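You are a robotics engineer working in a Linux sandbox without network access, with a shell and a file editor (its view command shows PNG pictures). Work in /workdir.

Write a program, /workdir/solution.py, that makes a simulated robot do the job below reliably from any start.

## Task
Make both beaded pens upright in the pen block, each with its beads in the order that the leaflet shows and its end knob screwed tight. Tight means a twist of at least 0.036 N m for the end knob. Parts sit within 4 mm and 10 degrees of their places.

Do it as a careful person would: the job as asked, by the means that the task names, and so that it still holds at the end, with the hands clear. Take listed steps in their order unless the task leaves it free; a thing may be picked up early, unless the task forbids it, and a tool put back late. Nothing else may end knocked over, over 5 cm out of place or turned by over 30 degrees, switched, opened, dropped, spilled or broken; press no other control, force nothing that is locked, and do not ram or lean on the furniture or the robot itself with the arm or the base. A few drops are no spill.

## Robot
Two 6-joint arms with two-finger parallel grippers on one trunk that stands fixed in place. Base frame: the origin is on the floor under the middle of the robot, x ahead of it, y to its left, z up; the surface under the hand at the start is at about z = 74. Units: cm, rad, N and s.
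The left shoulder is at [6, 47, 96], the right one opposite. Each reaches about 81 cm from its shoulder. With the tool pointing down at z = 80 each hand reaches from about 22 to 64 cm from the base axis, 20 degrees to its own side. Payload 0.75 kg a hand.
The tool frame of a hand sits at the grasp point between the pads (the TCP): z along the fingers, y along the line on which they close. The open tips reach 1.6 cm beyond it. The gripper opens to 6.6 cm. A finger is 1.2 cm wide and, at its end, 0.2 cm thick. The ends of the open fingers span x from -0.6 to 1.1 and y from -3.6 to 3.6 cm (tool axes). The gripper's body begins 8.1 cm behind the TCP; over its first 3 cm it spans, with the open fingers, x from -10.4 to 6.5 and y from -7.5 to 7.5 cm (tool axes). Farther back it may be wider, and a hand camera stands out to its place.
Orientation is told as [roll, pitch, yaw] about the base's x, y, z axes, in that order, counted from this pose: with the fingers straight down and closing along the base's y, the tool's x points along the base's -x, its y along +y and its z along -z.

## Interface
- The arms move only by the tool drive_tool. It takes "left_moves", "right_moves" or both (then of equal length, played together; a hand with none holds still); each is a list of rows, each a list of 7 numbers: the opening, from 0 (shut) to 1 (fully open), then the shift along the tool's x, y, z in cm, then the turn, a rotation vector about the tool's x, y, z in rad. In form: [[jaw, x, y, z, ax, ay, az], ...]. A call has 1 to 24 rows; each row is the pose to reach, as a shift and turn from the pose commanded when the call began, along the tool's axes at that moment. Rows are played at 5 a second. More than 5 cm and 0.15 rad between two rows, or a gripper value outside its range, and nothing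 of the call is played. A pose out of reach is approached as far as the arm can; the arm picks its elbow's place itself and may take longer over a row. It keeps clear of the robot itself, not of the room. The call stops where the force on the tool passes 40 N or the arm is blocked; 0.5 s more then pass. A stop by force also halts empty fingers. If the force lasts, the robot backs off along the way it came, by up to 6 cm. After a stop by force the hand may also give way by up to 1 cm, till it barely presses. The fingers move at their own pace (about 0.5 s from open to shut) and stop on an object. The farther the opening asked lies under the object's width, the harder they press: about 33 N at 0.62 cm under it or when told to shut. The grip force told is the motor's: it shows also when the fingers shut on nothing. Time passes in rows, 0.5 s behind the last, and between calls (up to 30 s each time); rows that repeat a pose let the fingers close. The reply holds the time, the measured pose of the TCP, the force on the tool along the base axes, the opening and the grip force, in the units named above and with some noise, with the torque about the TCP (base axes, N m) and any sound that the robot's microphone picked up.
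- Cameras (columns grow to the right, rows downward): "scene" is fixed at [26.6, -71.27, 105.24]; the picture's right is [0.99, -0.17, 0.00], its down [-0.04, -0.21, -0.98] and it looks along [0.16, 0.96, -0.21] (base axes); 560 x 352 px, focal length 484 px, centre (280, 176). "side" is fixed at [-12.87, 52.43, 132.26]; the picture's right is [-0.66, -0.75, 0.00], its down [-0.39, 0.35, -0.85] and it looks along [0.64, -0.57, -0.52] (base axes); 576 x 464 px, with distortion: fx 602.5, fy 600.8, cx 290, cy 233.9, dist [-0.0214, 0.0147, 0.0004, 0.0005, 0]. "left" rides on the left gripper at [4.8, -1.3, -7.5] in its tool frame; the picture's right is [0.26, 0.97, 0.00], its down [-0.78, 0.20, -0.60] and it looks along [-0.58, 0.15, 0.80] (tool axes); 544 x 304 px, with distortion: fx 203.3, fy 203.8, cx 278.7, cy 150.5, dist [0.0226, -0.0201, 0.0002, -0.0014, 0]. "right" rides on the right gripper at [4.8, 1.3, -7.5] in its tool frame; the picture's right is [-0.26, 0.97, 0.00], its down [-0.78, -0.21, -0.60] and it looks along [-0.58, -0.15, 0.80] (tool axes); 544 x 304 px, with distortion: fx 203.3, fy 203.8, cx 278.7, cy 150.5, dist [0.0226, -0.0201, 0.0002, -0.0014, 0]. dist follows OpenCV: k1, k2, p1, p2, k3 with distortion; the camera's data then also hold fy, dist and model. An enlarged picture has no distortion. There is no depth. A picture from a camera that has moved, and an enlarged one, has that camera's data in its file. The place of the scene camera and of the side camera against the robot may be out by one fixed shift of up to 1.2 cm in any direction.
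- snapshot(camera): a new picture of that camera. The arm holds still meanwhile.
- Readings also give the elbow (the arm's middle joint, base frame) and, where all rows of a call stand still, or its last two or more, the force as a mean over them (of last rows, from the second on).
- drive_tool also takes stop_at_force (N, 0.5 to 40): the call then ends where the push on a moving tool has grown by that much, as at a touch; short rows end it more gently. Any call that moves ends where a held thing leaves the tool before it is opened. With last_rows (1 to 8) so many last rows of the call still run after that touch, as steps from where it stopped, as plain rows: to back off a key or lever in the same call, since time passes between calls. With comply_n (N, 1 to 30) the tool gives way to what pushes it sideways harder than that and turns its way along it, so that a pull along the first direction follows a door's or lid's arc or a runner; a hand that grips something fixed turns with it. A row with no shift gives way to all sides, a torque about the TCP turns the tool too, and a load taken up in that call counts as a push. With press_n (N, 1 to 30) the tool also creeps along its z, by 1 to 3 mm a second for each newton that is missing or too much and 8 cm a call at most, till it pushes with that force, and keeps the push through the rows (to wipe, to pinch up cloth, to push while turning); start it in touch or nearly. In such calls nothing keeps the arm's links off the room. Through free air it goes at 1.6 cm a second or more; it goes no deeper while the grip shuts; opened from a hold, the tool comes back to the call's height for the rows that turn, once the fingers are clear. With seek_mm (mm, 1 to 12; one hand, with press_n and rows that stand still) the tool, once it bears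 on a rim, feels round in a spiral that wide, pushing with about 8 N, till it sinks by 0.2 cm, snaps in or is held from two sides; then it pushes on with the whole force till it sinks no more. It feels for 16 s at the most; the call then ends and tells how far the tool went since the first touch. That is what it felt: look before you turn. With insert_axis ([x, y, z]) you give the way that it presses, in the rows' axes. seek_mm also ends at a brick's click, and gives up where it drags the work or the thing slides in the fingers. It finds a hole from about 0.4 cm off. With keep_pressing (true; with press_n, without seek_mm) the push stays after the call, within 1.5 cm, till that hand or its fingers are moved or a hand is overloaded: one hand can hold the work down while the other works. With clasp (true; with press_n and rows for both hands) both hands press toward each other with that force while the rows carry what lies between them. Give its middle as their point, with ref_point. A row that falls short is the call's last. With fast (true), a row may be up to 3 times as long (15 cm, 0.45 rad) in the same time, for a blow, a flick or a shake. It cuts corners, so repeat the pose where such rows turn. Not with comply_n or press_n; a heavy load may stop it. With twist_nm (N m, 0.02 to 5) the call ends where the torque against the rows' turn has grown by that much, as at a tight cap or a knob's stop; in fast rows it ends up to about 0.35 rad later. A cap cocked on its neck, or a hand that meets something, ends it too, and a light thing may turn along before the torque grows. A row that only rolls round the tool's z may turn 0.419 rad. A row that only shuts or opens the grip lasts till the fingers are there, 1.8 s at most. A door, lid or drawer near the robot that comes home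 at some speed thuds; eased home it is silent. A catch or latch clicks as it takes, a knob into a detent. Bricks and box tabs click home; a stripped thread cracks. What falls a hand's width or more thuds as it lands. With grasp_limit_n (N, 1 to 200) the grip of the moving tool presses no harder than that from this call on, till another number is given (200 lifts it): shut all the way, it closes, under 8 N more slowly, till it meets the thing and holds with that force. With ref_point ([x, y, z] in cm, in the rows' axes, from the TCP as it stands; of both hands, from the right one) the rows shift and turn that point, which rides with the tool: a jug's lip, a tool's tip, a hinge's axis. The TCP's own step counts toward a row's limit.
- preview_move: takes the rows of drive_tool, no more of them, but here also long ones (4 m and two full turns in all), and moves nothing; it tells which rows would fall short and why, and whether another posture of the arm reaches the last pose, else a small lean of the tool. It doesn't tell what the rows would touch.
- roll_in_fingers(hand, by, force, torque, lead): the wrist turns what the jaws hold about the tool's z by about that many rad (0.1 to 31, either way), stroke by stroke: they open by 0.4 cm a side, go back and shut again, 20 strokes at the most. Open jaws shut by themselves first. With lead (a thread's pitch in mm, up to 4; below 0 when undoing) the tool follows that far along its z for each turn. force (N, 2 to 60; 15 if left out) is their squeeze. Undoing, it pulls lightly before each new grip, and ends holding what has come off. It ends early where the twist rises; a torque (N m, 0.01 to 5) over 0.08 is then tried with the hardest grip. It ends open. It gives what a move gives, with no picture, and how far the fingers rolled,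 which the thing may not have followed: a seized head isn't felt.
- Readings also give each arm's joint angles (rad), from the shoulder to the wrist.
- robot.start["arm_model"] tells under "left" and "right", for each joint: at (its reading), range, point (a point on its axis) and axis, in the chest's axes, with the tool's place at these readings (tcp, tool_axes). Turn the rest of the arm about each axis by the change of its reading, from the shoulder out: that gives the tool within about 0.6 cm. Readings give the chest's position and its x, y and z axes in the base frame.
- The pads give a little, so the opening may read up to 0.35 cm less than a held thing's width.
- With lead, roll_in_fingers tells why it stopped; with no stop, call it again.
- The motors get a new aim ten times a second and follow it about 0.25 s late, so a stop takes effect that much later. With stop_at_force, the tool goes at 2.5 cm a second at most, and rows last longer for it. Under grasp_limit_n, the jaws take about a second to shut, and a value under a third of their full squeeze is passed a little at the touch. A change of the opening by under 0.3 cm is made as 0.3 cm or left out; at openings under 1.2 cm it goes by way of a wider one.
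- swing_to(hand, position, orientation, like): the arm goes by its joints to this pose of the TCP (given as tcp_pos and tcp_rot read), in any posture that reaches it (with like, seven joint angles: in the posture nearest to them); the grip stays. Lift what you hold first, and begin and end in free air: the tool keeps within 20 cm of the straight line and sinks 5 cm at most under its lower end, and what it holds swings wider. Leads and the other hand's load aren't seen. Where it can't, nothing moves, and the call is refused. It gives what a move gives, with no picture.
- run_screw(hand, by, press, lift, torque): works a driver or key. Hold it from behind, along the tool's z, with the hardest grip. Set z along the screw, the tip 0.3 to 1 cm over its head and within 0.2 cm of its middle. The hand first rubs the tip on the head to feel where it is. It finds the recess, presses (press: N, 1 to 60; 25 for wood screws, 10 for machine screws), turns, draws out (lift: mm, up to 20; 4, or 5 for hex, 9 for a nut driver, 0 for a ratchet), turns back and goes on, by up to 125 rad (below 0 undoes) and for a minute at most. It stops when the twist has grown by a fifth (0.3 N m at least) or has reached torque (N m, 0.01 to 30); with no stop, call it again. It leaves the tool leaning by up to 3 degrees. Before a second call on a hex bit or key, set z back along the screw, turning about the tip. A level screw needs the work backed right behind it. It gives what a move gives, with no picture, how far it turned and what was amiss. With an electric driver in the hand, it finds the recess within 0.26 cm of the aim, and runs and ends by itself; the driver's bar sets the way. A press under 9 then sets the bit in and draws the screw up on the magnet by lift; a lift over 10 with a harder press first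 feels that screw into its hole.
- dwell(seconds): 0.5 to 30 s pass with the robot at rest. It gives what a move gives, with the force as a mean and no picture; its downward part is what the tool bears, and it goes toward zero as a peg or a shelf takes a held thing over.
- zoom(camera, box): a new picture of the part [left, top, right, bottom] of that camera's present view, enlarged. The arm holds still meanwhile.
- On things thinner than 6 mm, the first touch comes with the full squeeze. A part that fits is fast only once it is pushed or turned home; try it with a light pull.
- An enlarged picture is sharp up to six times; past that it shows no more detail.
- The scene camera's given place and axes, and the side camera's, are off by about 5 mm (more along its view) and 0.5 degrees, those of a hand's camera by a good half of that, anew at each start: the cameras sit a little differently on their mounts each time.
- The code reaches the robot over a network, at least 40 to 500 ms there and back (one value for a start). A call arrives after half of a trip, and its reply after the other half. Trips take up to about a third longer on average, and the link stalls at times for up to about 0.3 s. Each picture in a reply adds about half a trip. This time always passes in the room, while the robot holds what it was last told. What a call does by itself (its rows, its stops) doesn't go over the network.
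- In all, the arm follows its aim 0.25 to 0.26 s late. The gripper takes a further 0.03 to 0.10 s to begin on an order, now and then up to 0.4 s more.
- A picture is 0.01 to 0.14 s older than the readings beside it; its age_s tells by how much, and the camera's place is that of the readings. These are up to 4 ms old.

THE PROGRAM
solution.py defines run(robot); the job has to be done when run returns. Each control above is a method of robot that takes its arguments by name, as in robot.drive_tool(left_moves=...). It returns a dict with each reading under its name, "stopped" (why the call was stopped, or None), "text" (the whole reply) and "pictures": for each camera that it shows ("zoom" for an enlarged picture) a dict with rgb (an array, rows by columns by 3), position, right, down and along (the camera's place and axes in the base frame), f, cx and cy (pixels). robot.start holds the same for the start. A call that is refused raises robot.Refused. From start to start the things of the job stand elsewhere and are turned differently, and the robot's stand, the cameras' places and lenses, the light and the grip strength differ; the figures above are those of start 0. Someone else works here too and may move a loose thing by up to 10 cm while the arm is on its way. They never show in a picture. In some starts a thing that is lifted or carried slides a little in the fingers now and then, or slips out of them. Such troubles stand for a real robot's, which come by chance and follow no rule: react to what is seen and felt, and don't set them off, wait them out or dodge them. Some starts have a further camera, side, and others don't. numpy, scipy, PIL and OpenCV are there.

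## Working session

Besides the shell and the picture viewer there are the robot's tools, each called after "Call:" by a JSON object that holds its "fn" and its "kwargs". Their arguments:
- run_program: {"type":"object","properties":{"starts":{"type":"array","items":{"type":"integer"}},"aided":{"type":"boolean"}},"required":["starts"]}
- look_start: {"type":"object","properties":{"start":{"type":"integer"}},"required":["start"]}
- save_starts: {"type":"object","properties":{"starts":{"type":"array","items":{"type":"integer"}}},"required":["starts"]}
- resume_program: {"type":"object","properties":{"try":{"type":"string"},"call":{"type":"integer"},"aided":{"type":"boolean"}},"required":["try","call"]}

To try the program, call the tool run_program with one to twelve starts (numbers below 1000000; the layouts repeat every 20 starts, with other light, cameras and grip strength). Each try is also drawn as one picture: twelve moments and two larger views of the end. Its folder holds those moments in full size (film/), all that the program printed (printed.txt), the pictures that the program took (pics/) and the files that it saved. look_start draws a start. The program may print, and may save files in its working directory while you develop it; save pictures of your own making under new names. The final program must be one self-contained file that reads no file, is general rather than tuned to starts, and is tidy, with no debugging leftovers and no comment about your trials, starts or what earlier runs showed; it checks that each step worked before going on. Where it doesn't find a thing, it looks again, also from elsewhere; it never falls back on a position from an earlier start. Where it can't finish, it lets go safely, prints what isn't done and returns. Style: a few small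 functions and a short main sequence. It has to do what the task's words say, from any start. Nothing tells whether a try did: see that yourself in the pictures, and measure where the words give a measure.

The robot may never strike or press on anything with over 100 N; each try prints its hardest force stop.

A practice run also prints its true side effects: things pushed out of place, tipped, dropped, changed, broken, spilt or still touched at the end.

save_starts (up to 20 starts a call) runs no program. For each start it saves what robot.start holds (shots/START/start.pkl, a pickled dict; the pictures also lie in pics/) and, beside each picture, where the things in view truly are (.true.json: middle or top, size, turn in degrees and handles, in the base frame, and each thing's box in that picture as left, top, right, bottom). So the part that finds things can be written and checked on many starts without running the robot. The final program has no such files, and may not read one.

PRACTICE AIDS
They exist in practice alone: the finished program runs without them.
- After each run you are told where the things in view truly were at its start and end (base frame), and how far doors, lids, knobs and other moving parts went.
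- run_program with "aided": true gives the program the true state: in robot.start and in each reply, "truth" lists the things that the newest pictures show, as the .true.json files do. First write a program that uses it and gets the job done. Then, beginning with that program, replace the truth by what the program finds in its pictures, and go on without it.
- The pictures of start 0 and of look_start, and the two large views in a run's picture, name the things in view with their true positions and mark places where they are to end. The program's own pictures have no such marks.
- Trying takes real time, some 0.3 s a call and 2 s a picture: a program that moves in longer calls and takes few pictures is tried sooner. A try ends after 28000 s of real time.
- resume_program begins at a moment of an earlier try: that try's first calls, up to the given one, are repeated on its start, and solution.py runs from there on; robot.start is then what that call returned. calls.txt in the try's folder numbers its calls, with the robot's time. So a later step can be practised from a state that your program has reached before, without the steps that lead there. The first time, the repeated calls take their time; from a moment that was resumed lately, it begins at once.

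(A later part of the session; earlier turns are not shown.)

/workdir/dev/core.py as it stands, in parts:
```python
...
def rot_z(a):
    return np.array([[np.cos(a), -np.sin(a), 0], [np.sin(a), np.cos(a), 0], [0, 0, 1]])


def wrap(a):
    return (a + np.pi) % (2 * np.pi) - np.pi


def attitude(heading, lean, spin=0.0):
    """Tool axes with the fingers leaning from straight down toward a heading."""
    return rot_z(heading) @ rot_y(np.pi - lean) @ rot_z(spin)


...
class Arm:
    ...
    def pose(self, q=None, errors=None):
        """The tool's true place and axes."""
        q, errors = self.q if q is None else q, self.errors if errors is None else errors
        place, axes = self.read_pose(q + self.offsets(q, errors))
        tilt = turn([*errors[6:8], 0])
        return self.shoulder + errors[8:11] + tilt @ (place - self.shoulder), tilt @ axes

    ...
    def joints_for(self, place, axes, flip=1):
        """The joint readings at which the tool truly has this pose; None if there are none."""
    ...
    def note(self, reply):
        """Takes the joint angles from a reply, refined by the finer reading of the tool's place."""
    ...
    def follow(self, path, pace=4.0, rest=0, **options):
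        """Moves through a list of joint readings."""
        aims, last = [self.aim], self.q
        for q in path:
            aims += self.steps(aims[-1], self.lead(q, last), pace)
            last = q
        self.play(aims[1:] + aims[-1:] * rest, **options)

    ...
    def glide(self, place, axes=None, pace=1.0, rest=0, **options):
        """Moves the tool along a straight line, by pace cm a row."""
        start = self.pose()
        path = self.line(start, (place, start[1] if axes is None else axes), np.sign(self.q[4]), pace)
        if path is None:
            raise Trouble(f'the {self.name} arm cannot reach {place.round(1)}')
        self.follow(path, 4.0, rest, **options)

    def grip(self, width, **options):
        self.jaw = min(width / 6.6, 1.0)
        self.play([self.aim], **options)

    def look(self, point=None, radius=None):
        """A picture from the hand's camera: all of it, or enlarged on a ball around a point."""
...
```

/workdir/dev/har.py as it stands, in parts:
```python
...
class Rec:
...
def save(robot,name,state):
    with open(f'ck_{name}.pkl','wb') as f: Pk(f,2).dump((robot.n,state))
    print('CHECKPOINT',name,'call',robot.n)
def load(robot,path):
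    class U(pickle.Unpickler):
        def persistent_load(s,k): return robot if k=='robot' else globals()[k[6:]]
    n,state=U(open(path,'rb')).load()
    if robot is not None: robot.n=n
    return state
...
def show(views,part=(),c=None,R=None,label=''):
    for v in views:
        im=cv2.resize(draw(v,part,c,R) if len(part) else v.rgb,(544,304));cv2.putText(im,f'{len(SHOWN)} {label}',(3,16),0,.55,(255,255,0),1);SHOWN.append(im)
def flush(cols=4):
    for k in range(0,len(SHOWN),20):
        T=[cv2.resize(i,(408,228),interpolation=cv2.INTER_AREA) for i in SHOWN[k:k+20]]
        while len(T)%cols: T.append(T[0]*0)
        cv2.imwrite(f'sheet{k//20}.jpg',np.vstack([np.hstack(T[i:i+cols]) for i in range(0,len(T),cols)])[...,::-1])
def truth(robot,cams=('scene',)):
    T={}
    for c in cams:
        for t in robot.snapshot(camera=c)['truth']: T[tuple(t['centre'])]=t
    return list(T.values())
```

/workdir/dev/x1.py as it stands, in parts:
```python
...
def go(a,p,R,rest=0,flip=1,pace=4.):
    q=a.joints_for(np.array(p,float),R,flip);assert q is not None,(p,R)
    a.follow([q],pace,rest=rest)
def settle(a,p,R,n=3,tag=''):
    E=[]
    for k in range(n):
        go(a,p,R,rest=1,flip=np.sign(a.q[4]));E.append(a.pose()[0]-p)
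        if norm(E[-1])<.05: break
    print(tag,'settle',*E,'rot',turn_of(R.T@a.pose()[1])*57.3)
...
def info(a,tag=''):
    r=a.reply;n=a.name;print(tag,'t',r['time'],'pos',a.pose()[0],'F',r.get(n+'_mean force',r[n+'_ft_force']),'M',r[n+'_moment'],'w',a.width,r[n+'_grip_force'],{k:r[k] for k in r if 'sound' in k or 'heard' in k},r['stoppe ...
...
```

```bash
cd /workdir && cat dev/vis.py && cat dev/har.py && cat dev/x1.py && cat dev/e10.py && cat dev/mk.sh dev/off.py
```

```text
# ---------------------------------------------------------------- parts and how they look

# hue, its tolerance, least and most saturation
COLOURS = {'purple': (283, 25, .27, 1.1), 'white': (35, 28, .03, .3), 'green': (105, 20, .38, 1.1), 'red': (2, 9, .56, 1.1),
           'yellow': (48, 10, .55, 1.1), 'blue': (214, 16, .33, 1.1), 'orange': (26, 8, .63, 1.1), 'pink': (-14, 14, .22, .57),
           'gold': (39, 13, .63, 1.1), 'teal': (170, 20, .35, 1.1), 'chrome': (20, 42, -.1, .33)}


def likeness(rgb, colour):
    """How well each pixel has a colour, from 0 to 1."""
    hue, tolerance, least, most = COLOURS[colour]
    h, s, v = cv2.split(cv2.cvtColor(rgb.astype(np.float32) / 255, cv2.COLOR_RGB2HSV))
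    inside = [(tolerance - np.abs((h - hue + 180) % 360 - 180)) / (.6 * tolerance), (s - least) / .08, (most - s) / .08, (v - .16) / .08]
    return np.clip(np.minimum.reduce(inside) + .5, 0, 1)


def lathe(profile, sides=24):
    """The corners of a body of revolution about z, from its (radius, height) pairs."""
    angles = np.arange(sides) * 2 * np.pi / sides
    return np.array([(r * np.cos(a), r * np.sin(a), z) for r, z in profile for a in angles], np.float32)


def outlines(corners, count=56):
    """Points and outward normals spread along the convex hulls of many sets of pixels."""
    angles = np.arange(40, dtype=np.float32) * np.float32(np.pi / 20) + np.float32(.03)
    extreme = (np.stack([np.cos(angles), np.sin(angles)], 1) @ corners.transpose(0, 2, 1)).argmax(2)
    rows = np.arange(len(corners))[:, None]
    hull = corners[rows, extreme]
    sides = np.roll(hull, -1, 1) - hull
    lengths = np.sqrt((sides ** 2).sum(2)) + 1e-5
    ends = lengths.cumsum(1) / lengths.sum(1, keepdims=True)
    marks = (np.arange(count) + .5) / count
    side = np.searchsorted((ends + rows).ravel(), marks + rows) - 40 * rows
    along = sides[rows, side] / lengths[rows, side, None]
    back = (ends[rows, side] - marks) * lengths.sum(1, keepdims=True)
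    return hull[rows, side] + sides[rows, side] - along * back[..., None], along[..., ::-1] * [1, -1]


def rate(views, part, centres, axes, blur):
    """How well a part's outlines, at each of many poses, lie on edges of the right colours."""
    total = np.zeros(len(centres))
    for view in views:
        for corners, colour, weight, face in part:
            middle = centres.mean(0) + axes[0] @ corners.mean(0)
            step = max(blur * view.f / norm(middle - view.place), 1.3)
            pixels = view.project(centres[:, None] + corners @ axes.transpose(0, 2, 1))
            points, normals = outlines(pixels.reshape(len(centres), -1, 2).astype(np.float32))
            layers = view.layers(colour, step)
            inner, outer = (cv2.remap(layers, (points + side * step * normals).astype(np.float32), None, cv2.INTER_LINEAR,
                                      borderMode=cv2.BORDER_REPLICATE) for side in (-1, 1))
            change = inner - outer
            contrast = np.sqrt((change[..., :3] ** 2).sum(2))
            if colour == 'dark':
                score = np.tanh(-2 * change[..., :3].mean(2))
            else:
                score = (contrast / (contrast + .25) + min(blur / .04, 1) * change[..., 3]) / 2 * (np.minimum(inner, outer)[..., :3].max(2) > BLACK)
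            facing = np.clip(4 * face * (axes[:, :, 2] * unit(view.place - centres)).sum(1) - .6, 0, 1) if face else 1
            total += weight * facing * score.mean(1)
    return total / len(views)


def fit(views, part, centre, axes, shift, swing):
    """Moves a part from a guess onto its outlines in the views; gives its centre, axes and score.

    shift (cm) and swing (rad) tell how far off the guess may be, along and about its own axes.
    """
    random = np.random.default_rng(0)
    spread = np.r_[np.ones(3) * shift, np.ones(3) * swing]
    mean, root = np.zeros(6), np.eye(6)
    for blur in np.repeat(np.geomspace(max(np.max(shift) / 2, .04), .01, 6), 3):
        tries = mean + random.standard_normal((160, 6)) @ root
        centres = centre + (tries[:, :3] * spread[:3]) @ axes.T
        turned = axes @ Rotation.from_rotvec(tries[:, 3:] * spread[3:]).as_matrix()
        scores = rate(views, part, centres, turned, blur) - .004 * (tries ** 2).sum(1)
        best = tries[np.argsort(-scores)[:20]]
        root = np.linalg.cholesky(.75 * (best - mean).T @ (best - mean) / len(best) + .25 * root.T @ root).T
        mean = best.mean(0)
    centre, axes = centre + axes @ (mean[:3] * spread[:3]), axes @ turn(mean[3:] * spread[3:])
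    return centre, axes, rate(views, part, centre[None], axes[None], .03)[0]


BLACK = np.log(45)


def ball(radius, height):
    angles = np.linspace(-1, 1, 9) * np.arcsin(height / 2 / radius)
    return lathe(zip(radius * np.cos(angles), radius * np.sin(angles)), 18)


def bead(body, colour, depth):
    """Pieces of a part: corners, colour, weight, and the end of the axis from which alone it shows."""
    return [(body, colour, 1, 0)] + [(lathe([(.175, face * depth)], 12), 'dark', .5, face) for face in (1, -1)]


def pen(colour):
    return [(lathe([(.56, -6.85), (.56, -.1)], 16), colour, 1, 0), (lathe([(.56, -6.85), (.56, -5.8)], 16), colour, .5, 0),
            (lathe([(.56, -1.1), (.56, -.1)], 16), colour, .5, 0)]


FACETED = lathe([(.52, -.745), (.97, -.355), (.97, .355), (.52, .745)], 6)
SPACER = lathe([(.59, -.5), (.715, -.365), (.715, .365), (.59, .5)], 16)
KNOB = [(lathe([(.632, -.64), (.632, .44), (.413, .7)], 12), None, 1, 0), (lathe([(.632, .44), (.413, .7)], 12), 'chrome', 1, 0),
        (lathe([(.413, .7)], 12), None, .5, 1)]
HOLE = [(lathe([(.65, 0)]), 'dark', 1, 0)]
ROD = [(lathe([(.15, -length), (.15, -.2), (.065, 0)], 12), None, 1, 0) for length in (2.5, .45)] + [(lathe([(.065, 0)], 12), None, .6, 1)]
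BEADS = {c: bead(ball(.8, 1.43), c, .6) for c in ('purple', 'red', 'blue', 'pink')}
BEADS.update({c: bead(ball(1.05, 1.93), c, .875) for c in ('white', 'orange')})
BEADS.update({c: bead(FACETED, c, .655) for c in ('green', 'yellow')})
BEADS['gold'] = bead(SPACER, 'gold', .43) + [(lathe([(.59, .5)], 16), None, .5, 1)]
BEADS['knob'] = KNOB
HALF = dict(purple=.715, red=.715, blue=.715, pink=.715, white=.965, orange=.965, green=.745, yellow=.745, gold=.5, knob=.68)

import pickle, time, sys
np.set_printoptions(precision=2,suppress=True,linewidth=200)
class Rec:
    def __init__(s,r,n=0): s.r,s.n,s.start,s.Refused=r,n,r.start,r.Refused
    def __getattr__(s,k):
        f=getattr(s.r,k)
        def g(**kw):
            s.n+=1;return f(**kw)
        return g
class Pk(pickle.Pickler):
    def persistent_id(s,o):
        if isinstance(o,Rec): return 'robot'
        if isinstance(o,type) and globals().get(o.__name__) is o and o.__module__==__name__: return 'class '+o.__name__
def save(robot,name,state):
    with open(f'ck_{name}.pkl','wb') as f: Pk(f,2).dump((robot.n,state))
    print('CHECKPOINT',name,'call',robot.n)
def load(robot,path):
    class U(pickle.Unpickler):
        def persistent_load(s,k): return robot if k=='robot' else globals()[k[6:]]
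    n,state=U(open(path,'rb')).load()
    if robot is not None: robot.n=n
    return state
def dump(v): return dict(arm=v.arm.name,q=v.q,rgb=v.rgb,matrix=v.matrix,dist=v.dist,place=v.place,axes=v.axes,f=v.f,width=v.width)
def draw(v,part,c,R,im=None,col=(0,0,255)):
    im=v.rgb.copy() if im is None else im
    for corners,colour,w,face in part:
        if face and face*R[:,2]@unit(v.place-c)<.15: continue
        pts,_=outlines(v.project(c+corners@R.T).astype(np.float32)[None])
        for x in pts[0]: cv2.circle(im,tuple(np.clip(x*16,-1e6,1e6).astype(int).tolist()),14,col,-1,cv2.LINE_AA,4)
    return im
SHOWN=[]
def show(views,part=(),c=None,R=None,label=''):
    for v in views:
        im=cv2.resize(draw(v,part,c,R) if len(part) else v.rgb,(544,304));cv2.putText(im,f'{len(SHOWN)} {label}',(3,16),0,.55,(255,255,0),1);SHOWN.append(im)
def flush(cols=4):
    for k in range(0,len(SHOWN),20):
        T=[cv2.resize(i,(408,228),interpolation=cv2.INTER_AREA) for i in SHOWN[k:k+20]]
        while len(T)%cols: T.append(T[0]*0)
        cv2.imwrite(f'sheet{k//20}.jpg',np.vstack([np.hstack(T[i:i+cols]) for i in range(0,len(T),cols)])[...,::-1])
def truth(robot,cams=('scene',)):
    T={}
    for c in cams:
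        for t in robot.snapshot(camera=c)['truth']: T[tuple(t['centre'])]=t
    return list(T.values())

# x, y (toward the arm's own side), z, heading (toward the other side), lean
LOOKOUTS = [(30, 16, 104, .0, .0), (30, 22, 98, -.7, .1), (40, 22, 104, -.3, -.15), (45, 20, 93, .3, .55), (42, 14, 104, 1.3, .0),
            (42, 6, 92, .9, .5), (36, 2, 100, .1, .25), (34, -4, 94, .7, .6), (28, 0, 104, .9, .1), (27, 6, 92, -.2, .3),
            (27, 14, 90, .8, .75), (24, 14, 102, .4, -.1)]
def park(arm):
    s=arm.signs[0]
    arm.follow([arm.joints_for(np.array([24,-s*36,104.]),attitude(0.3*s,0))])
def survey(arms):
    views=[]
    for a in arms: park(a)
    for a in arms:
        s=a.signs[0]
        for x,y,z,h,l in LOOKOUTS:
            q=a.joints_for(np.array([x,-s*y,z],float),attitude(s*h,l))
            if q is None: print('skip',x,y,z); continue
            a.follow([q],rest=3);views.append(a.look())
        park(a)
    pts,m=calibrate(arms,views);print(len(pts),len(m),np.median(m))
    return views
def go(a,p,R,rest=0,flip=1,pace=4.):
    q=a.joints_for(np.array(p,float),R,flip);assert q is not None,(p,R)
    a.follow([q],pace,rest=rest)
def settle(a,p,R,n=3,tag=''):
    E=[]
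    for k in range(n):
        go(a,p,R,rest=1,flip=np.sign(a.q[4]));E.append(a.pose()[0]-p)
        if norm(E[-1])<.05: break
    print(tag,'settle',*E,'rot',turn_of(R.T@a.pose()[1])*57.3)
def observe(a,c,poses,radius=1.5):
    V=[]
    for h,l,back in poses:
        R=attitude(h,l);go(a,c-R[:,2]*back+[0,0,2],R,rest=3);V.append(a.look(c,radius))
    return V
def info(a,tag=''):
    r=a.reply;n=a.name;print(tag,'t',r['time'],'pos',a.pose()[0],'F',r.get(n+'_mean force',r[n+'_ft_force']),'M',r[n+'_moment'],'w',a.width,r[n+'_grip_force'],{k:r[k] for k in r if 'sound' in k or 'heard' in k},r['stopped'])
def pick(a,name,c,lean,head=None,gx=.35,looks=(.6,-.4)):
    part=BEADS[name];h=a.heading(c) if head is None else head;a.jaw=4/6.6
    go(a,c+[0,0,22],attitude(h,lean))
    V=observe(a,c,[(a.heading(c)+d,lean+.1,7) for d in looks])
    c,R,sc=fit(V,part,c,np.eye(3),.5,[0,0,.5*(name in('green','yellow'))]);show(V,part,c,R,name);print(name,c,sc)
    if name in('green','yellow'):
        y=np.arctan2(R[1,0],R[0,0]);h=h+(y-h+np.pi/6)%(np.pi/3)-np.pi/6
    A=attitude(h,lean);g=c-A@[gx,0,1.25 if name!='knob' else 1.1]
    go(a,g+[0,0,4],A);a.glide(g,A,pace=.6);settle(a,g,A,2)
    a.grip(0,grasp_limit_n=15);info(a,'gripped')
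    p,A1=a.pose();hc,hR=A1.T@(c-p),A1.T@R
    a.glide(g+[0,0,20],A,pace=2,rest=2);p,A1=a.pose();v=a.look(p+A1@hc,1.5);p,A1=a.pose(v.q)
    c,R,sc=fit([v],part,p+A1@hc,A1@hR,.15,[.03,.03,.1]);show([v],part,c,R,'held');print('held',hc,hR[:,2],A1.T@(c-p),A1.T@R[:,2],sc)
    return A1.T@(c-p),A1.T@R
def rod(a,top,lean=.7):
    V=[];h=a.heading(top)
    for d in(.7,-.6):
        A=attitude(h+d,lean);go(a,top-A[:,2]*3+[0,0,3.5],A,rest=3);V.append(a.look(top,1.5))
    c,R,s=fit(V,ROD,top,np.eye(3),[.35,.35,.15],[.02,.02,0]);show(V,ROD,c,R,'rod');print('rod',c,R[:,2],s)
    return c

def tr(robot,*w):
    for t in truth(robot,('side',)):
        if any(x in t['name'] for x in w) and t['centre'][2]>75.85 and t['tilt']!=90: print('   ',t)
def run(robot):
    robot=Rec(robot)
    try: main(robot)
    finally: flush()
def main(robot):
    S=load(robot,'/workdir/runs/020_start17/ck_above.pkl');L,Rr=arms=S['arms'];top=S['top'];hc,hR=S['held'];A=S['A']
    Rr.glide(Rr.pose()[0]-Rr.pose()[1][:,2]*8,pace=3);park(Rr)
    at=lambda dz,a=0:(top+[0,0,dz+.68]-rot_z(a)@A@hc,rot_z(a)@A)
    def T(k):
        print(k,L.pose()[0]+L.pose()[1]@hc,L.reply['left_ft_force'],L.width,[(t['name'][:5],t['centre'],t['yaw'],t['tilt']) for t in truth(robot,('left',)) if t['centre'][2]>80],[s for s in L.reply['text'].split('\n') if 'sound' in s or 'heard' in s or 'mic' in s])
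    sag=L.sag.copy()
    def arc(dz,a,b,rest=1):
        L.sag=sag.copy();L.follow([L.joints_for(*at(dz,x)) for x in np.linspace(a,b,int(abs(b-a)/.1)+2)[1:]],rest=rest)
    for dz in(0,-.25,-.4):
        L.sag=sag.copy();L.glide(*at(dz),pace=.5,rest=2)
    T('on');arc(-.4,0,-1.57);T('first')
    save(robot,'first',S)
    for k in range(8):
        L.grip(2.2);arc(-.35,-1.57,1.57);T('back');L.grip(0);arc(-.45,1.57,-1.57);T(k)
    save(robot,'turned',S)
#!/bin/bash
cat "$@" > /workdir/solution.py
import sys,pickle,glob,time,os
for _f in os.environ.get('PARTS','core vis').split():
    if os.path.exists(f'/workdir/dev/{_f}.py'): exec(compile(open(f'/workdir/dev/{_f}.py').read(),_f,'exec'))
from sheet import *
np.set_printoptions(precision=2,suppress=True,linewidth=200)
class Fake: pass
def undump(d):
    v=View.__new__(View);v.__dict__.update(d);v.cache={};return v
def draw(v,part,c,R,im=None,col=(255,0,255)):
    im=v.rgb.copy() if im is None else im
    for corners,colour,w,face in part:
        if face and face*R[:,2]@unit(v.place-c)<.15: continue
        p=v.project(c+corners@R.T).astype(np.float32)
        pts,_=outlines(p[None]);
        for x in pts[0]: cv2.circle(im,tuple(np.clip(x*16,-1e6,1e6).astype(int).tolist()),16,col,-1,cv2.LINE_AA,4)
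    return im
def groups(f):
    L=pickle.load(open(f,'rb'));G={}
    for t,d in L['close']: G.setdefault(tuple(t['centre']),(t,[]))[1].append(undump(d))
    return list(G.values())
```

View /workdir/start0/pics/000_side.png

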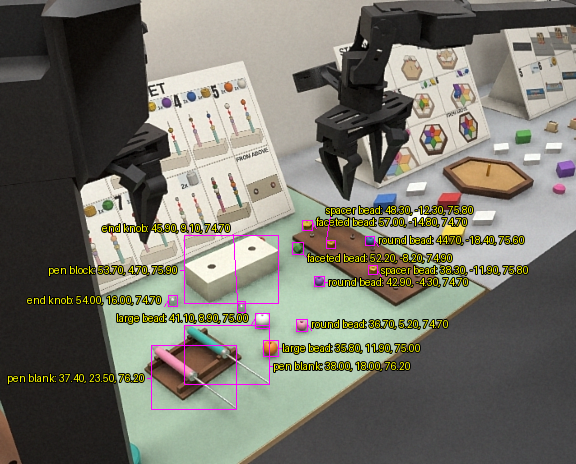

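```bash
cd /workdir && ls runs/022_start17 runs/020_start17 && cat runs/022_start17/printed.txt | head -50 && cat dev/e9.py dev/e8.py dev/e7.py dev/e6.py && tail -5 runs/022_start17/calls.txt
```

```text
runs/020_start17:
calls.txt
ck_above.pkl
ck_on.pkl
ck_pen.pkl
film
film.png
pics
printed.txt
sheet0.jpg
solution.py

runs/022_start17:
calls.txt
ck_first.pkl
ck_turned.pkl
film
film.png
pics
printed.txt
solution.py
on [38.75  4.18 91.12] [8.2, -10.0, 9.0] 1.16 [('pen b', [38.7, 4.3, 82.7], 68.0, 1), ('end k', [38.7, 4.3, 91.4], -30.0, 1)] []
first [38.6   4.16 91.09] [8.9, -11.7, 3.0] 1.14 [('pen b', [38.7, 4.3, 82.7], 65.0, 1), ('end k', [38.7, 4.3, 91.4], -120.0, 0)] []
CHECKPOINT first call 119
back [38.57  4.2  90.59] [2.4, -3.7, -3.8] 2.24 [('pen b', [38.8, 4.3, 82.7], 65.0, 0), ('end k', [38.7, 4.3, 91.4], -120.0, 0)] []
0 [38.66  4.19 90.71] [6.2, -9.0, 0.4] 1.14 [('pen b', [38.6, 4.2, 82.7], -61.0, 1), ('end k', [38.5, 4.1, 91.4], 61.0, 1)] []
back [38.58  4.24 90.6 ] [-0.2, 0.4, -4.5] 2.24 [('pen b', [38.8, 4.3, 82.7], -61.0, 0), ('end k', [38.8, 4.3, 91.4], 61.0, 0)] []
1 [38.81  4.18 90.63] [10.4, -14.2, 0.3] 1.12 [('pen b', [38.7, 4.2, 82.7], 121.0, 0), ('end k', [38.7, 4.2, 91.4], -119.0, 0)] []
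back [38.55  4.15 90.61] [10.8, -13.2, 0.0] 2.24 [('pen b', [38.7, 4.3, 82.7], 121.0, 0), ('end k', [38.7, 4.3, 91.4], -119.0, 0)] []
2 [38.71  4.19 90.56] [10.0, -12.8, -0.9] 1.14 [('pen b', [38.6, 4.2, 82.7], -58.0, 1), ('end k', [38.5, 4.1, 91.4], 61.0, 1)] []
back [38.46  4.09 90.58] [11.0, -13.2, -0.5] 2.24 [('pen b', [38.6, 4.2, 82.7], -58.0, 1), ('end k', [38.5, 4.1, 91.4], 61.0, 1)] []
3 [38.64  4.22 90.59] [10.3, -14.6, 1.3] 1.14 [('pen b', [38.7, 4.3, 82.7], 123.0, 0), ('end k', [38.6, 4.3, 91.4], -119.0, 0)] []
back [38.57  4.11 90.59] [10.6, -13.7, 0.2] 2.24 [('pen b', [38.7, 4.3, 82.7], 123.0, 0), ('end k', [38.7, 4.3, 91.4], -119.0, 0)] []
4 [38.76  4.26 90.62] [7.8, -10.9, -1.6] 1.14 [('pen b', [38.7, 4.3, 82.7], -55.0, 1), ('end k', [38.6, 4.2, 91.4], 61.0, 1)] []
back [38.57  4.08 90.65] [1.9, -2.4, -3.2] 2.24 [('pen b', [38.7, 4.3, 82.7], -55.0, 0), ('end k', [38.8, 4.3, 91.4], 61.0, 0)] []
5 [38.66  4.28 90.67] [11.5, -14.6, 0.4] 1.12 [('pen b', [38.6, 4.2, 82.7], 136.0, 1), ('end k', [38.4, 4.1, 91.4], -119.0, 1)] []
back [38.51  4.06 90.65] [10.6, -14.2, 0.1] 2.24 [('pen b', [38.6, 4.2, 82.7], 136.0, 2), ('end k', [38.4, 4.0, 91.4], -119.0, 2)] []
6 [38.7   4.22 90.67] [4.9, -5.5, -2.0] 1.14 [('pen b', [38.7, 4.3, 82.7], -40.0, 0), ('end k', [38.8, 4.3, 91.4], 61.0, 0)] []
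back [38.48  4.08 90.55] [10.0, -14.1, 0.0] 2.24 [('pen b', [38.7, 4.3, 82.7], -40.0, 0), ('end k', [38.7, 4.3, 91.4], 61.0, 0)] []
7 [38.61  4.19 90.55] [10.4, -14.0, 0.7] 1.12 [('pen b', [38.6, 4.2, 82.7], 140.0, 2), ('end k', [38.3, 4.0, 91.4], -120.0, 2)] []
CHECKPOINT turned call 183
def run(robot):
    robot=Rec(robot)
    try: main(robot)
    finally: flush()
def main(robot):
    S=load(robot,'/workdir/runs/017_start17/ck_cal.pkl');L,Rr=arms=S['arms'];T=S['T']
    for a in arms: a.sag=np.zeros(6)
    c=np.array([38.8,4.2,77.7])
    V=observe(L,c,[(-1.3,.1,7),(-.4,.5,7)],2)
    hole,R,sc=fit(V,HOLE,c,np.eye(3),.5,0);print('hole',hole,sc)
    t=max([t for t in T if t['name']=='pen blank'],key=lambda t:t['centre'][1]);y=np.radians(t['yaw']+90)
    c=np.array(t['centre']);R=rot_z(y)@rot_y(-np.pi/2)
    V=observe(L,c-3.5*R[:,2],[(-.8,.2,8),(.3,.4,8)],4.5)
    c,R,sc=fit(V,pen('pink'),c,R,.4,[.04,.04,0]);print('pen',c,R[:,2],sc)
    A=attitude(y,np.radians(30),np.pi);g=c-2.0*R[:,2]-A@[.3,0,.9]
    L.jaw=3/6.6
    go(L,g+[0,0,14],A);L.glide(g+[0,0,2],A);L.glide(g,A,pace=.5);settle(L,g,A,2)
    L.grip(0,grasp_limit_n=20)
    p,A1=L.pose();hc,hR=A1.T@(c-p),A1.T@R
    L.glide(g+[0,0,15],A,pace=2,rest=2);v=L.look();p,A1=L.pose(v.q)
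    c,R,sc=fit([v],pen('pink'),p+A1@hc,A1@hR,.2,[.05,.05,0]);hc,hR=A1.T@(c-p),A1.T@R
    h=L.heading(hole)+.8
    z=hR[:,2];A=attitude(h,np.arccos(-z[2]));A=turn(np.cross(A@z,UP))@A
    tip=hc-8.15*z
    at=lambda dz:hole+[0,0,dz]-A@tip
    L.glide(L.pose()[0]+[-4,0,6],pace=3)
    go(L,at(10),A);L.glide(at(2),A)
    for dz in(1.2,.6,0,-.8,-1.8,-2.8):
        L.glide(at(dz),A,pace=.5,rest=1);p,R=L.pose();info(L,f'{dz} {p+R@tip-hole}')
    L.grip(3);L.glide(L.pose()[0]-A[:,2]*5,A);L.glide(L.pose()[0]+[0,0,18],A,pace=3)
    top=hole+[0,0,13.1];park(L);save(robot,"pen",dict(arms=arms,top=top,hole=hole))
    hc,hR=pick(L,'knob',np.array([44.4,14.1,74.55]),0,head=-.1,gx=0.05,looks=(1.0,.0))
    top=rod(L,top,.6)
    A=attitude(L.heading(top),0);A=turn(np.cross(A@hR[:,2],UP))@A
    at=lambda dz:top+[0,0,dz+.68]-A@hc
    go(L,at(4),A);L.glide(at(2),A)
    B=attitude(Rr.heading(top),.8);go(Rr,top-B[:,2]*8+[0,0,-2],B,rest=2)
    for dz in(1.2,.7,.3,.3):
        L.glide(at(dz),A,pace=.5,rest=1);info(L,f'{dz} {L.pose()[0]-at(dz)}')
    show([Rr.look(top,1.5),L.look(top,1.5)]);tr(robot,'knob','pen')
    save(robot,'above',dict(arms=arms,top=top,held=(hc,hR),A=A,hole=hole))
    for dz in(0,-.3,-.6,-.9,-1.2):
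        L.glide(at(dz),A,pace=.5,rest=2);info(L,f'{dz} {L.pose()[0]-at(dz)}');show([Rr.look(top,1.5)],label=dz)
    tr(robot,'knob','pen')
    save(robot,'on',dict(arms=arms,top=top,held=(hc,hR),A=A,hole=hole))
def run(robot):
    robot=Rec(robot)
    S=load(robot,'/workdir/runs/017_start17/ck_cal.pkl');L,Rr=arms=S['arms']
    for a in arms: a.sag=np.zeros(6)
    for a,p,l,dh in((L,[48,4,93],.6,0),(L,[38,14,93],.1,0),(L,[55,-2,95],.8,.3),(Rr,[48,-4,93],.6,0),(Rr,[36,-12,90],.3,-.6),(Rr,[52,0,95],.75,.5)):
      for rep in range(2):
        p=np.array(p,float)+rep*.3;A=attitude(a.heading(p)+dh,l);H=rot_z(a.heading(p))
        J=lambda z:a.joints_for(p+[0,0,z],A)
        a.follow([a.joints_for(p+[-3,4-8*rep,6],A)]);a.follow([J(4),J(3)]);E=[]
        for z in(2,1.4,1.0,.7,.4,.1,-.2,-.5):
            a.follow([J(z)],rest=1);E.append(H.T@(a.pose()[0]-p-[0,0,z])*10)
        print(a.name,l);print(np.array(E).T.round(1))
      if p[0]>54: park(L)
def run(robot):
    robot=Rec(robot)
    try: main(robot)
    finally: flush()
def main(robot):
    S=load(robot,'/workdir/runs/012_start17/ck_pen.pkl');L,Rr=arms=S['arms'];hole=S['holes'][1];top=hole+[.09,-.19,13.17]
    L.glide(L.pose()[0]+[0,0,8],pace=3);Rr.glide(Rr.pose()[0]-Rr.pose()[1][:,2]*10+[0,0,4],pace=3);park(Rr);park(L)
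    G=[]
    Rr.jaw=1;go(Rr,[32,-4,106],attitude(1.3,1.1))
    for w,sp in((1.6,0),(1.6,-1.0),(1.6,-1.57),(4,0)):
        L.jaw=w/6.6;go(L,[34,8,103],attitude(-1.4,.0,sp),rest=3);p,A=L.pose()
        G.append((p,A,L.width,dump(Rr.look(p,3)),dump(Rr.look())))
    pickle.dump(G,open('grip.pkl','wb'))
    park(Rr);park(L)
    seat=top[2]-7.65
    for name,c,a,lean in(('purple',[55.5,3.2,74.7],L,.7),('gold',[41.2,-13.1,75.8],Rr,.5),('white',[45.6,1.8,75.],L,.5),('green',[51.4,-9.6,74.7],Rr,.6),('red',[32.1,-6,74.7],Rr,.5)):
        hc,hR=pick(a,name,np.array(c)+[0,0,-.2],lean)
        top=rod(a,top)
        A=attitude(a.heading(top),lean);A=turn(np.cross(A@hR[:,2],UP))@A
        at=lambda dz:top+[0,0,dz+HALF[name]]-A@hc
        go(a,at(3),A);a.glide(at(.6),A,pace=.5);settle(a,at(.6),A,4);show([a.look(top,1.8)])
        for dz in(0,-.5,-1.2):
            if top[2]+dz<seat+.1:break
            a.glide(at(dz),A,pace=.3,rest=1);info(a,f'{dz} {a.pose()[0]-at(dz)}')
        show([a.look(top,1.8)])
        if seat+.8<top[2]-1.2: a.glide(at(seat+.8-top[2]),A,pace=.6,rest=1);info(a,'down')
        a.grip(3.5);info(a,'open');a.glide(a.pose()[0]-A[:,2]*4+[0,0,1],A);a.glide(a.pose()[0]*[1,1,0]+[0,0,100],A,pace=3);show([a.look()]);park(a)
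        seat+=2*HALF[name]
        save(robot,name,dict(S,arms=arms,top=top))
def run(robot):
    robot=Rec(robot)
    try: main(robot)
    finally: flush()
def info(a,tag=''):
    r=a.reply;n=a.name;print(tag,'t',r['time'],'pos',a.pose()[0],'F',r.get(n+'_mean force',r[n+'_ft_force']),'M',r[n+'_moment'],'w',a.width,r[n+'_grip_force'],{k:r[k] for k in r if 'sound' in k or 'heard' in k},r['stopped'])
def main(robot):
    S=load(robot,'/workdir/runs/011_start17/ck_held.pkl');L,Rr=arms=S['arms'];hc,hR=S['held'];hole=S['holes'][1]
    h=L.heading(hole)+.5
    z=hR[:,2];A=attitude(h,np.arccos(-z[2]));A=turn(np.cross(A@z,UP))@A;print(A@z)
    tip=hc-8.15*z
    at=lambda dz:hole+[0,0,dz]-A@tip
    L.glide(L.pose()[0]+[-4,0,6],pace=3)
    go(L,at(10),A);L.glide(at(1),A);settle(L,at(1),A);show([L.look()])
    q=None
    for l in(.7,.9):
        B=attitude(Rr.heading(hole),l);q=Rr.joints_for(hole-B[:,2]*14+[0,0,6],B)
        if q is not None:break
    Rr.follow([q],rest=3);show([Rr.look(hole+[0,0,1],2)])
    for dz in(0,-.8,-1.6,-2.2,-2.8,-3.2,-3.6,-4.0):
        L.glide(at(dz),A,pace=.4,rest=2);p,R=L.pose();info(L,f'{dz} {p+R@tip-hole}')
        if (p+R@tip-hole)[2]>dz+.5:break
    show([Rr.look(hole+[0,0,2],4)])
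    save(robot,'in',dict(S,arms=arms))
    L.grip(3);L.glide(L.pose()[0]-A[:,2]*5,A,rest=2);show([L.look()])
    show([Rr.look()]);
    for t in truth(robot): 
        if 'blank' in t['name']: print(t)
    top=hole+[0,0,13.3]
    V=observe(L,top,[(h-.8,.2,5),(h-.8,.8,5),(h,1.2,5)],2);show(V)
    save(robot,'pen',dict(S,arms=arms,V=V))
179 328.4 s snapshot
180 330.1 s drive_tool
181 335.5 s drive_tool
182 337.9 s drive_tool
183 338.0 s snapshot
```

```bash
cd /workdir && cat > dev/e11.py <<'EOF'
def run(robot):
    robot=Rec(robot)
    try: main(robot)
    finally: flush()
def main(robot):
    S=load(robot,'/workdir/runs/022_start17/ck_first.pkl');L,Rr=arms=S['arms'];top=S['top'];hc,hR=S['held'];A=S['A']
    def T(k):
        print(k,L.pose()[0]+L.pose()[1]@hc,L.reply['left_ft_force'],L.reply['left_moment'],L.width,[(t['name'][:5],t['centre'],t['yaw'],t['tilt']) for t in truth(robot,('left',)) if t['centre'][2]>80])
    B=attitude(1.6,1.3);c=np.array([38.75,4.25,81.8]);g=c-B@[.3,0,.9]
    Rr.jaw=3.5/6.6
    go(Rr,g-B[:,2]*14+[0,0,8],B);go(Rr,g-B[:,2]*7,B);print(Rr.q);Rr.glide(g-B[:,2]*2,B);Rr.glide(g,B,pace=.5);settle(Rr,g,B,2)
    show([Rr.look()])
    Rr.grip(0,grasp_limit_n=25);info(Rr,'held');T('held')
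    save(robot,'held',S)
    for k in range(8):
        r=robot.roll_in_fingers(hand='left',by=3.0,force=12,torque=.05,lead=.5);L.note(r)
        print([s for s in r['text'].split('\n') if not s.startswith(('left_','right_','chest'))],r['stopped'],[k for k in r if not k.startswith(('left_','right_','chest'))])
        T(k)
    show([Rr.look(),L.look()])
EOF
dev/mk.sh dev/core.py dev/vis.py dev/har.py dev/x1.py dev/e11.py
```

```text
(no output)
```

Call:
{"fn": "resume_program", "kwargs": {"try": "022_start17", "call": 119, "aided": true}}

```text
start 17: the program ran to its end; ended at 509 s after 27 calls; force stops 0; side effects: bp pink is still touched; picture: runs/023_start17/film.png
truly, at the start (base frame, cm): pen block middle [34.8, 3.9, 75.9], turned 5.0 degrees; round bead middle [55.5, 3.2, 74.7], turned 61.0 degrees; spacer bead middle [41.2, -13.1, 75.8], turned -92.0 degrees; large bead middle [45.6, 1.8, 75.0], turned -90.0 degrees; faceted bead middle [51.4, -9.6, 74.7], turned 158.0 degrees; round bead middle [32.1, -6.0, 74.7], turned 44.0 degrees; pen blank middle [44.4, 26.8, 76.2], turned -94.0 degrees; faceted bead middle [50.2, 0.9, 74.7], turned -138.0 degrees; round bead middle [46.2, -18.0, 76.1], turned 34.0 degrees; large bead middle [30.3, -15.1, 75.0], turned -58.0 degrees; spacer bead middle [51.2, -13.4, 75.8], turned -92.0 degrees; round bead middle [38.5, -2.6, 74.7], turned 98.0 degrees; pen blank middle [44.1, 21.2, 76.2], turned -94.0 degrees; end knob middle [44.4, 14.1, 74.7], turned 22.0 degrees; end knob middle [48.2, 2.0, 74.7], turned -87.0 degrees; pen rest middle [47.4, 23.8, 75.0], turned -94.0 degrees
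truly, at the end (base frame, cm): pen block middle [34.8, 4.0, 75.9], turned 6.0 degrees; round bead middle [55.5, 3.2, 74.7], turned 61.0 degrees; spacer bead middle [41.2, -13.1, 75.8], turned -92.0 degrees; large bead middle [45.6, 1.8, 75.0], turned -90.0 degrees; faceted bead middle [51.4, -9.6, 74.7], turned 158.0 degrees; round bead middle [32.1, -6.0, 74.7], turned 44.0 degrees; pen blank middle [38.9, 4.3, 83.3], turned 75.0 degrees; faceted bead middle [50.2, 0.9, 74.7], turned -138.0 degrees; round bead middle [46.2, -18.0, 76.1], turned 34.0 degrees; large bead middle [30.3, -15.1, 75.0], turned -58.0 degrees; spacer bead middle [51.2, -13.4, 75.8], turned -92.0 degrees; round bead middle [38.5, -2.6, 74.7], turned 98.0 degrees; pen blank middle [44.1, 21.2, 76.2], turned -94.0 degrees; end knob middle [38.9, 4.2, 91.8], turned -38.0 degrees; end knob middle [48.2, 2.0, 74.7], turned -87.0 degrees; bead board middle [46.2, -15.8, 74.9], turned -92.0 degrees
', 'text', 'time', 'fingers rolled', 'strokes', 'truth', 'pictures']
0 [38.84  4.04 91.38] [-5.0, 5.5, -0.2] [-0.16, -0.24, -0.01] 1.22 [('pen b', [38.8, 4.2, 83.0], 66.0, 1), ('end k', [39.0, 4.0, 91.7], 146.0, 2)]
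['time: 253.6', 'fingers rolled: 0.087', 'strokes: 3', 'stopped: the arm has no room for the strokes'] the arm has no room for the strokes ['stopped', 'text', 'time', 'fingers rolled', 'strokes', 'truth', 'pictures']
1 [38.93  4.01 91.27] [6.7, -8.5, 3.0] [0.14, 0.22, 0.02] 1.24 [('pen b', [38.9, 4.2, 83.1], 67.0, 2), ('end k', [39.0, 4.0, 91.7], 135.0, 2)]
['time: 312.6', 'fingers rolled: 0.401', 'strokes: 2'] None ['stopped', 'text', 'time', 'fingers rolled', 'strokes', 'truth', 'pictures']
2 [39.04  4.1  90.56] [3.4, -4.5, 2.8] [0.18, 0.15, 0.02] 6.6 [('pen b', [38.8, 4.3, 83.2], 68.0, 1), ('end k', [38.9, 4.1, 91.9], 106.0, 1)]
['time: 350.4', 'fingers rolled: 1.361', 'strokes: 3', 'stopped: the arm has no room for the strokes'] the arm has no room for the strokes ['stopped', 'text', 'time', 'fingers rolled', 'strokes', 'truth', 'pictures']
3 [39.14  4.13 90.76] [-0.4, 1.3, 0.2] [0.08, 0.01, 0.03] 0.96 [('pen b', [38.9, 4.3, 83.3], 70.0, 1), ('end k', [38.9, 4.2, 91.9], 34.0, 1)]
['time: 374.3', 'fingers rolled: 0.244', 'strokes: 3', 'stopped: the arm has no room for the strokes'] the arm has no room for the strokes ['stopped', 'text', 'time', 'fingers rolled', 'strokes', 'truth', 'pictures']
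4 [39.22  3.95 90.93] [-4.6, 6.5, -0.2] [-0.2, -0.2, 0.0] 1.0 [('pen b', [38.9, 4.3, 83.3], 72.0, 1), ('end k', [39.0, 4.1, 91.9], 26.0, 1)]
['time: 397.5', 'fingers rolled: 3.002', 'strokes: 3'] None ['stopped', 'text', 'time', 'fingers rolled', 'strokes', 'truth', 'pictures']
5 [39.14  4.18 91.16] [-5.4, 7.5, -3.1] [-0.22, -0.12, 0.0] 1.76 [('pen b', [38.9, 4.3, 83.2], 73.0, 2), ('end k', [38.9, 4.0, 91.8], -130.0, 2)]
['time: 443.8', 'fingers rolled: 1.902', 'strokes: 5', 'stopped: the arm has no room for the strokes'] the arm has no room for the strokes ['stopped', 'text', 'time', 'fingers rolled', 'strokes', 'truth', 'pictures']
6 [39.04  4.   91.29] [2.2, -3.3, 0.1] [0.0, -0.05, 0.01] 1.14 [('pen b', [38.9, 4.3, 83.3], 74.0, 2), ('end k', [39.0, 4.1, 91.9], 132.0, 2)]
['time: 508.7', 'fingers rolled: 3.002', 'strokes: 4'] None ['stopped', 'text', 'time', 'fingers rolled', 'strokes', 'truth', 'pictures']
7 [38.99  4.19 91.35] [-0.7, -0.3, 1.1] [-0.08, -0.05, 0.02] 6.6 [('pen b', [38.9, 4.3, 83.3], 75.0, 1), ('end k', [38.9, 4.2, 91.8], -38.0, 1)]
```

```bash
cd /workdir && head -c 2500 runs/023_start17/printed.txt; cat runs/023_start17/calls.txt | tail -28
```

```text
[ 0.65  0.74  1.8   1.9   1.01 -2.54]
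 settle [-0.04  0.07 -0.02] [0.04 0.08 0.05] rot [ 0.17 -0.23 -0.13]
held t 204.1 pos [38.76  3.52 82.34] F [1.89, 1.8, -2.21] M [-0.16, 0.03, -0.23] w 1.06 23.9 {} None
held [38.6   4.16 91.09] [8.9, -11.7, 3.0] [0.29, 0.09, 0.02] 1.14 [('pen b', [38.7, 4.3, 82.8], 65.0, 0), ('end k', [38.6, 4.3, 91.4], -120.0, 0)]
CHECKPOINT held call 128
['time: 230.8', 'fingers rolled: 1.641', 'strokes: 4', 'stopped: the arm has no room for the strokes'] the arm has no room for the strokes ['stopped', 'text', 'time', 'fingers rolled', 'strokes', 'truth', 'pictures']
0 [38.84  4.04 91.38] [-5.0, 5.5, -0.2] [-0.16, -0.24, -0.01] 1.22 [('pen b', [38.8, 4.2, 83.0], 66.0, 1), ('end k', [39.0, 4.0, 91.7], 146.0, 2)]
['time: 253.6', 'fingers rolled: 0.087', 'strokes: 3', 'stopped: the arm has no room for the strokes'] the arm has no room for the strokes ['stopped', 'text', 'time', 'fingers rolled', 'strokes', 'truth', 'pictures']
1 [38.93  4.01 91.27] [6.7, -8.5, 3.0] [0.14, 0.22, 0.02] 1.24 [('pen b', [38.9, 4.2, 83.1], 67.0, 2), ('end k', [39.0, 4.0, 91.7], 135.0, 2)]
['time: 312.6', 'fingers rolled: 0.401', 'strokes: 2'] None ['stopped', 'text', 'time', 'fingers rolled', 'strokes', 'truth', 'pictures']
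2 [39.04  4.1  90.56] [3.4, -4.5, 2.8] [0.18, 0.15, 0.02] 6.6 [('pen b', [38.8, 4.3, 83.2], 68.0, 1), ('end k', [38.9, 4.1, 91.9], 106.0, 1)]
['time: 350.4', 'fingers rolled: 1.361', 'strokes: 3', 'stopped: the arm has no room for the strokes'] the arm has no room for the strokes ['stopped', 'text', 'time', 'fingers rolled', 'strokes', 'truth', 'pictures']
3 [39.14  4.13 90.76] [-0.4, 1.3, 0.2] [0.08, 0.01, 0.03] 0.96 [('pen b', [38.9, 4.3, 83.3], 70.0, 1), ('end k', [38.9, 4.2, 91.9], 34.0, 1)]
['time: 374.3', 'fingers rolled: 0.244', 'strokes: 3', 'stopped: the arm has no room for the strokes'] the arm has no room for the strokes ['stopped', 'text', 'time', 'fingers rolled', 'strokes', 'truth', 'pictures']
4 [39.22  3.95 90.93] [-4.6, 6.5, -0.2] [-0.2, -0.2, 0.0] 1.0 [('pen b', [38.9, 4.3, 83.3], 72.0, 1), ('end k', [39.0, 4.1, 91.9], 26.0, 1)]
['time: 397.5', 'fingers rolled: 3.002', 'strokes: 3'] None ['stopped', 'text', 'time', 'fingers rolled', 'strokes', 'truth', 'pictures']
5 [39.14  4.18 91.16] [-5.4, 7.5, -3.1] [-0.22, -0.12, 0.0] 1.76 [('pen b', [38.9, 4.3, 83.2], 73.0, 2), ('end k', [38.9, 4.0, 91.8], -130.0, 2)]
['time: 443.8', 'fingers rolled: 1.902', 'strokes: 5', 'stopped: the arm has no room for the strokes'] the arm has119 190.5 s snapshot
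120 195.7 s drive_tool
121 197.1 s drive_tool
122 198.8 s drive_tool
123 200.4 s drive_tool
124 201.3 s drive_tool
125 202.4 s drive_tool
126 202.4 s snapshot
127 204.1 s drive_tool
128 204.2 s snapshot
129 230.8 s roll_in_fingers
130 230.9 s snapshot
131 253.6 s roll_in_fingers
132 253.7 s snapshot
133 312.6 s roll_in_fingers
134 312.7 s snapshot
135 350.4 s roll_in_fingers
136 350.5 s snapshot
137 374.3 s roll_in_fingers
138 374.4 s snapshot
139 397.5 s roll_in_fingers
140 397.6 s snapshot
141 443.8 s roll_in_fingers
142 443.9 s snapshot
143 508.7 s roll_in_fingers
144 508.8 s snapshot
145 508.9 s snapshot
146 509.1 s snapshot
```

View /workdir/runs/023_start17/film.png

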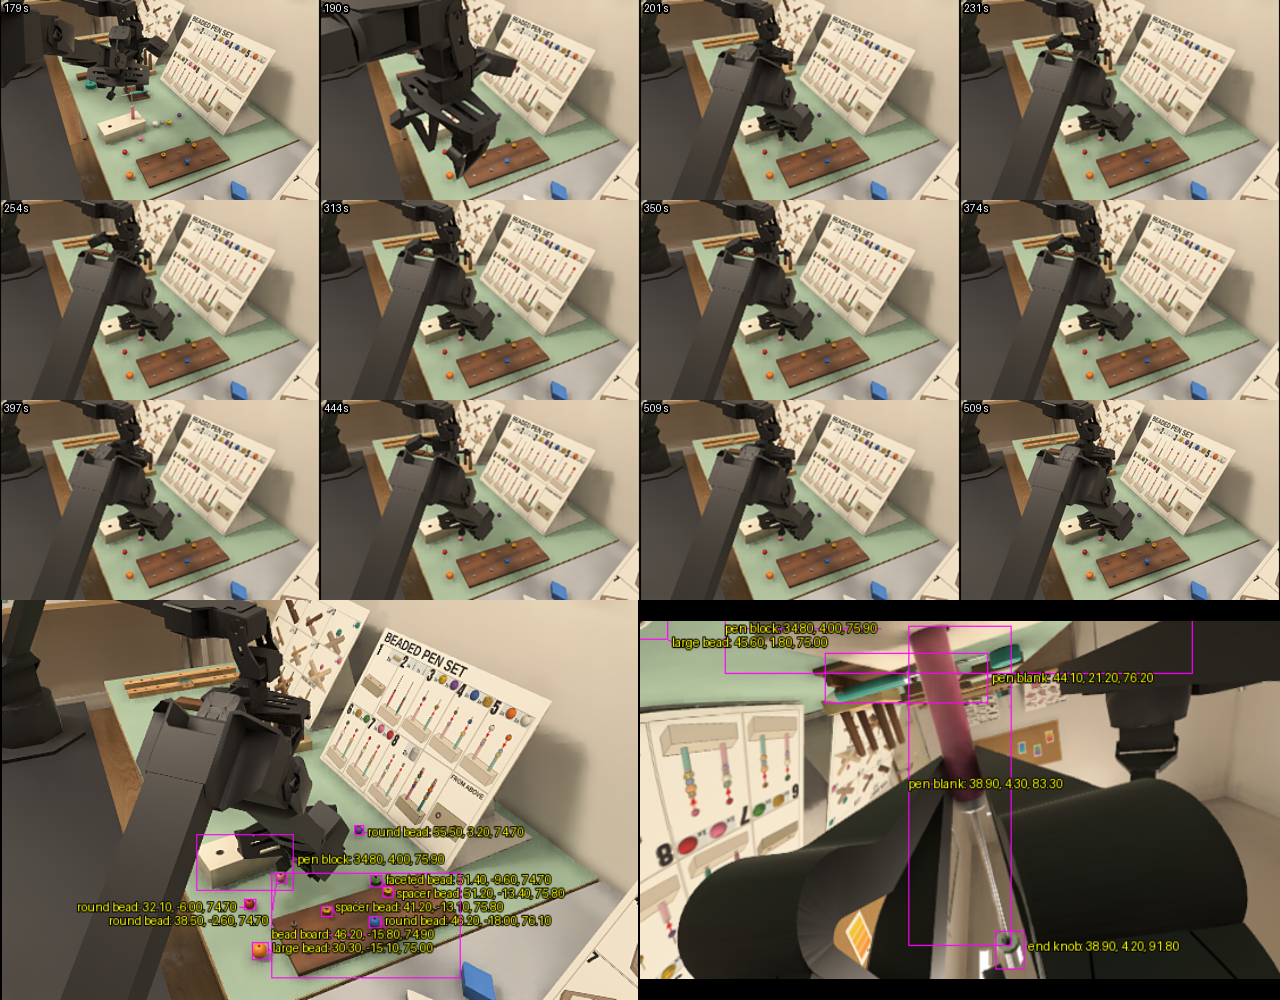

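```bash
cd /workdir && cat > dev/e12.py <<'EOF'
def run(robot):
    robot=Rec(robot)
    try: main(robot)
    finally: flush()
def main(robot):
    S=load(robot,'/workdir/runs/023_start17/ck_held.pkl');L,Rr=arms=S['arms'];top=S['top'];hc,hR=S['held'];A=S['A']
    def T(k):
        r=L.reply;X=[t for t in truth(robot,('right',)) if t['centre'][2]>80]
        print(k,L.pose()[0]+L.pose()[1]@hc,L.q[5].round(2),r['left_ft_force'],r['left_moment'],r['right_moment'],L.width,r['left_grip_force'],[(t['centre'],t['yaw']) for t in X],[s for s in r['text'].split('\n') if not s.startswith(('left_','right_','chest','time'))])
    at=lambda dz,a=0:(top+[0,0,dz+.68]-rot_z(a)@A@hc,rot_z(a)@A)
    sag=L.sag.copy()
    def arc(dz,a,b,rest=1,**o):
        L.sag=sag.copy()
        try: L.follow([L.joints_for(*at(dz,x)) for x in np.linspace(a,b,int(abs(b-a)/.1)+2)[1:]],rest=rest,**o)
        except Trouble as e: print(e)
    now=lambda:wrap(np.arctan2(*(L.pose()[1]@A.T)[1::-1,0]))
    for k in range(12):
        L.grip(2.4);arc(-.1,now(),1.5);L.grip(0,grasp_limit_n=12);arc(-.1,1.5,-1.5,twist_nm=.05);T(k)
    show([Rr.look(),L.look()])
EOF
dev/mk.sh dev/core.py dev/vis.py dev/har.py dev/x1.py dev/e12.py
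```

```text
(no output)
```

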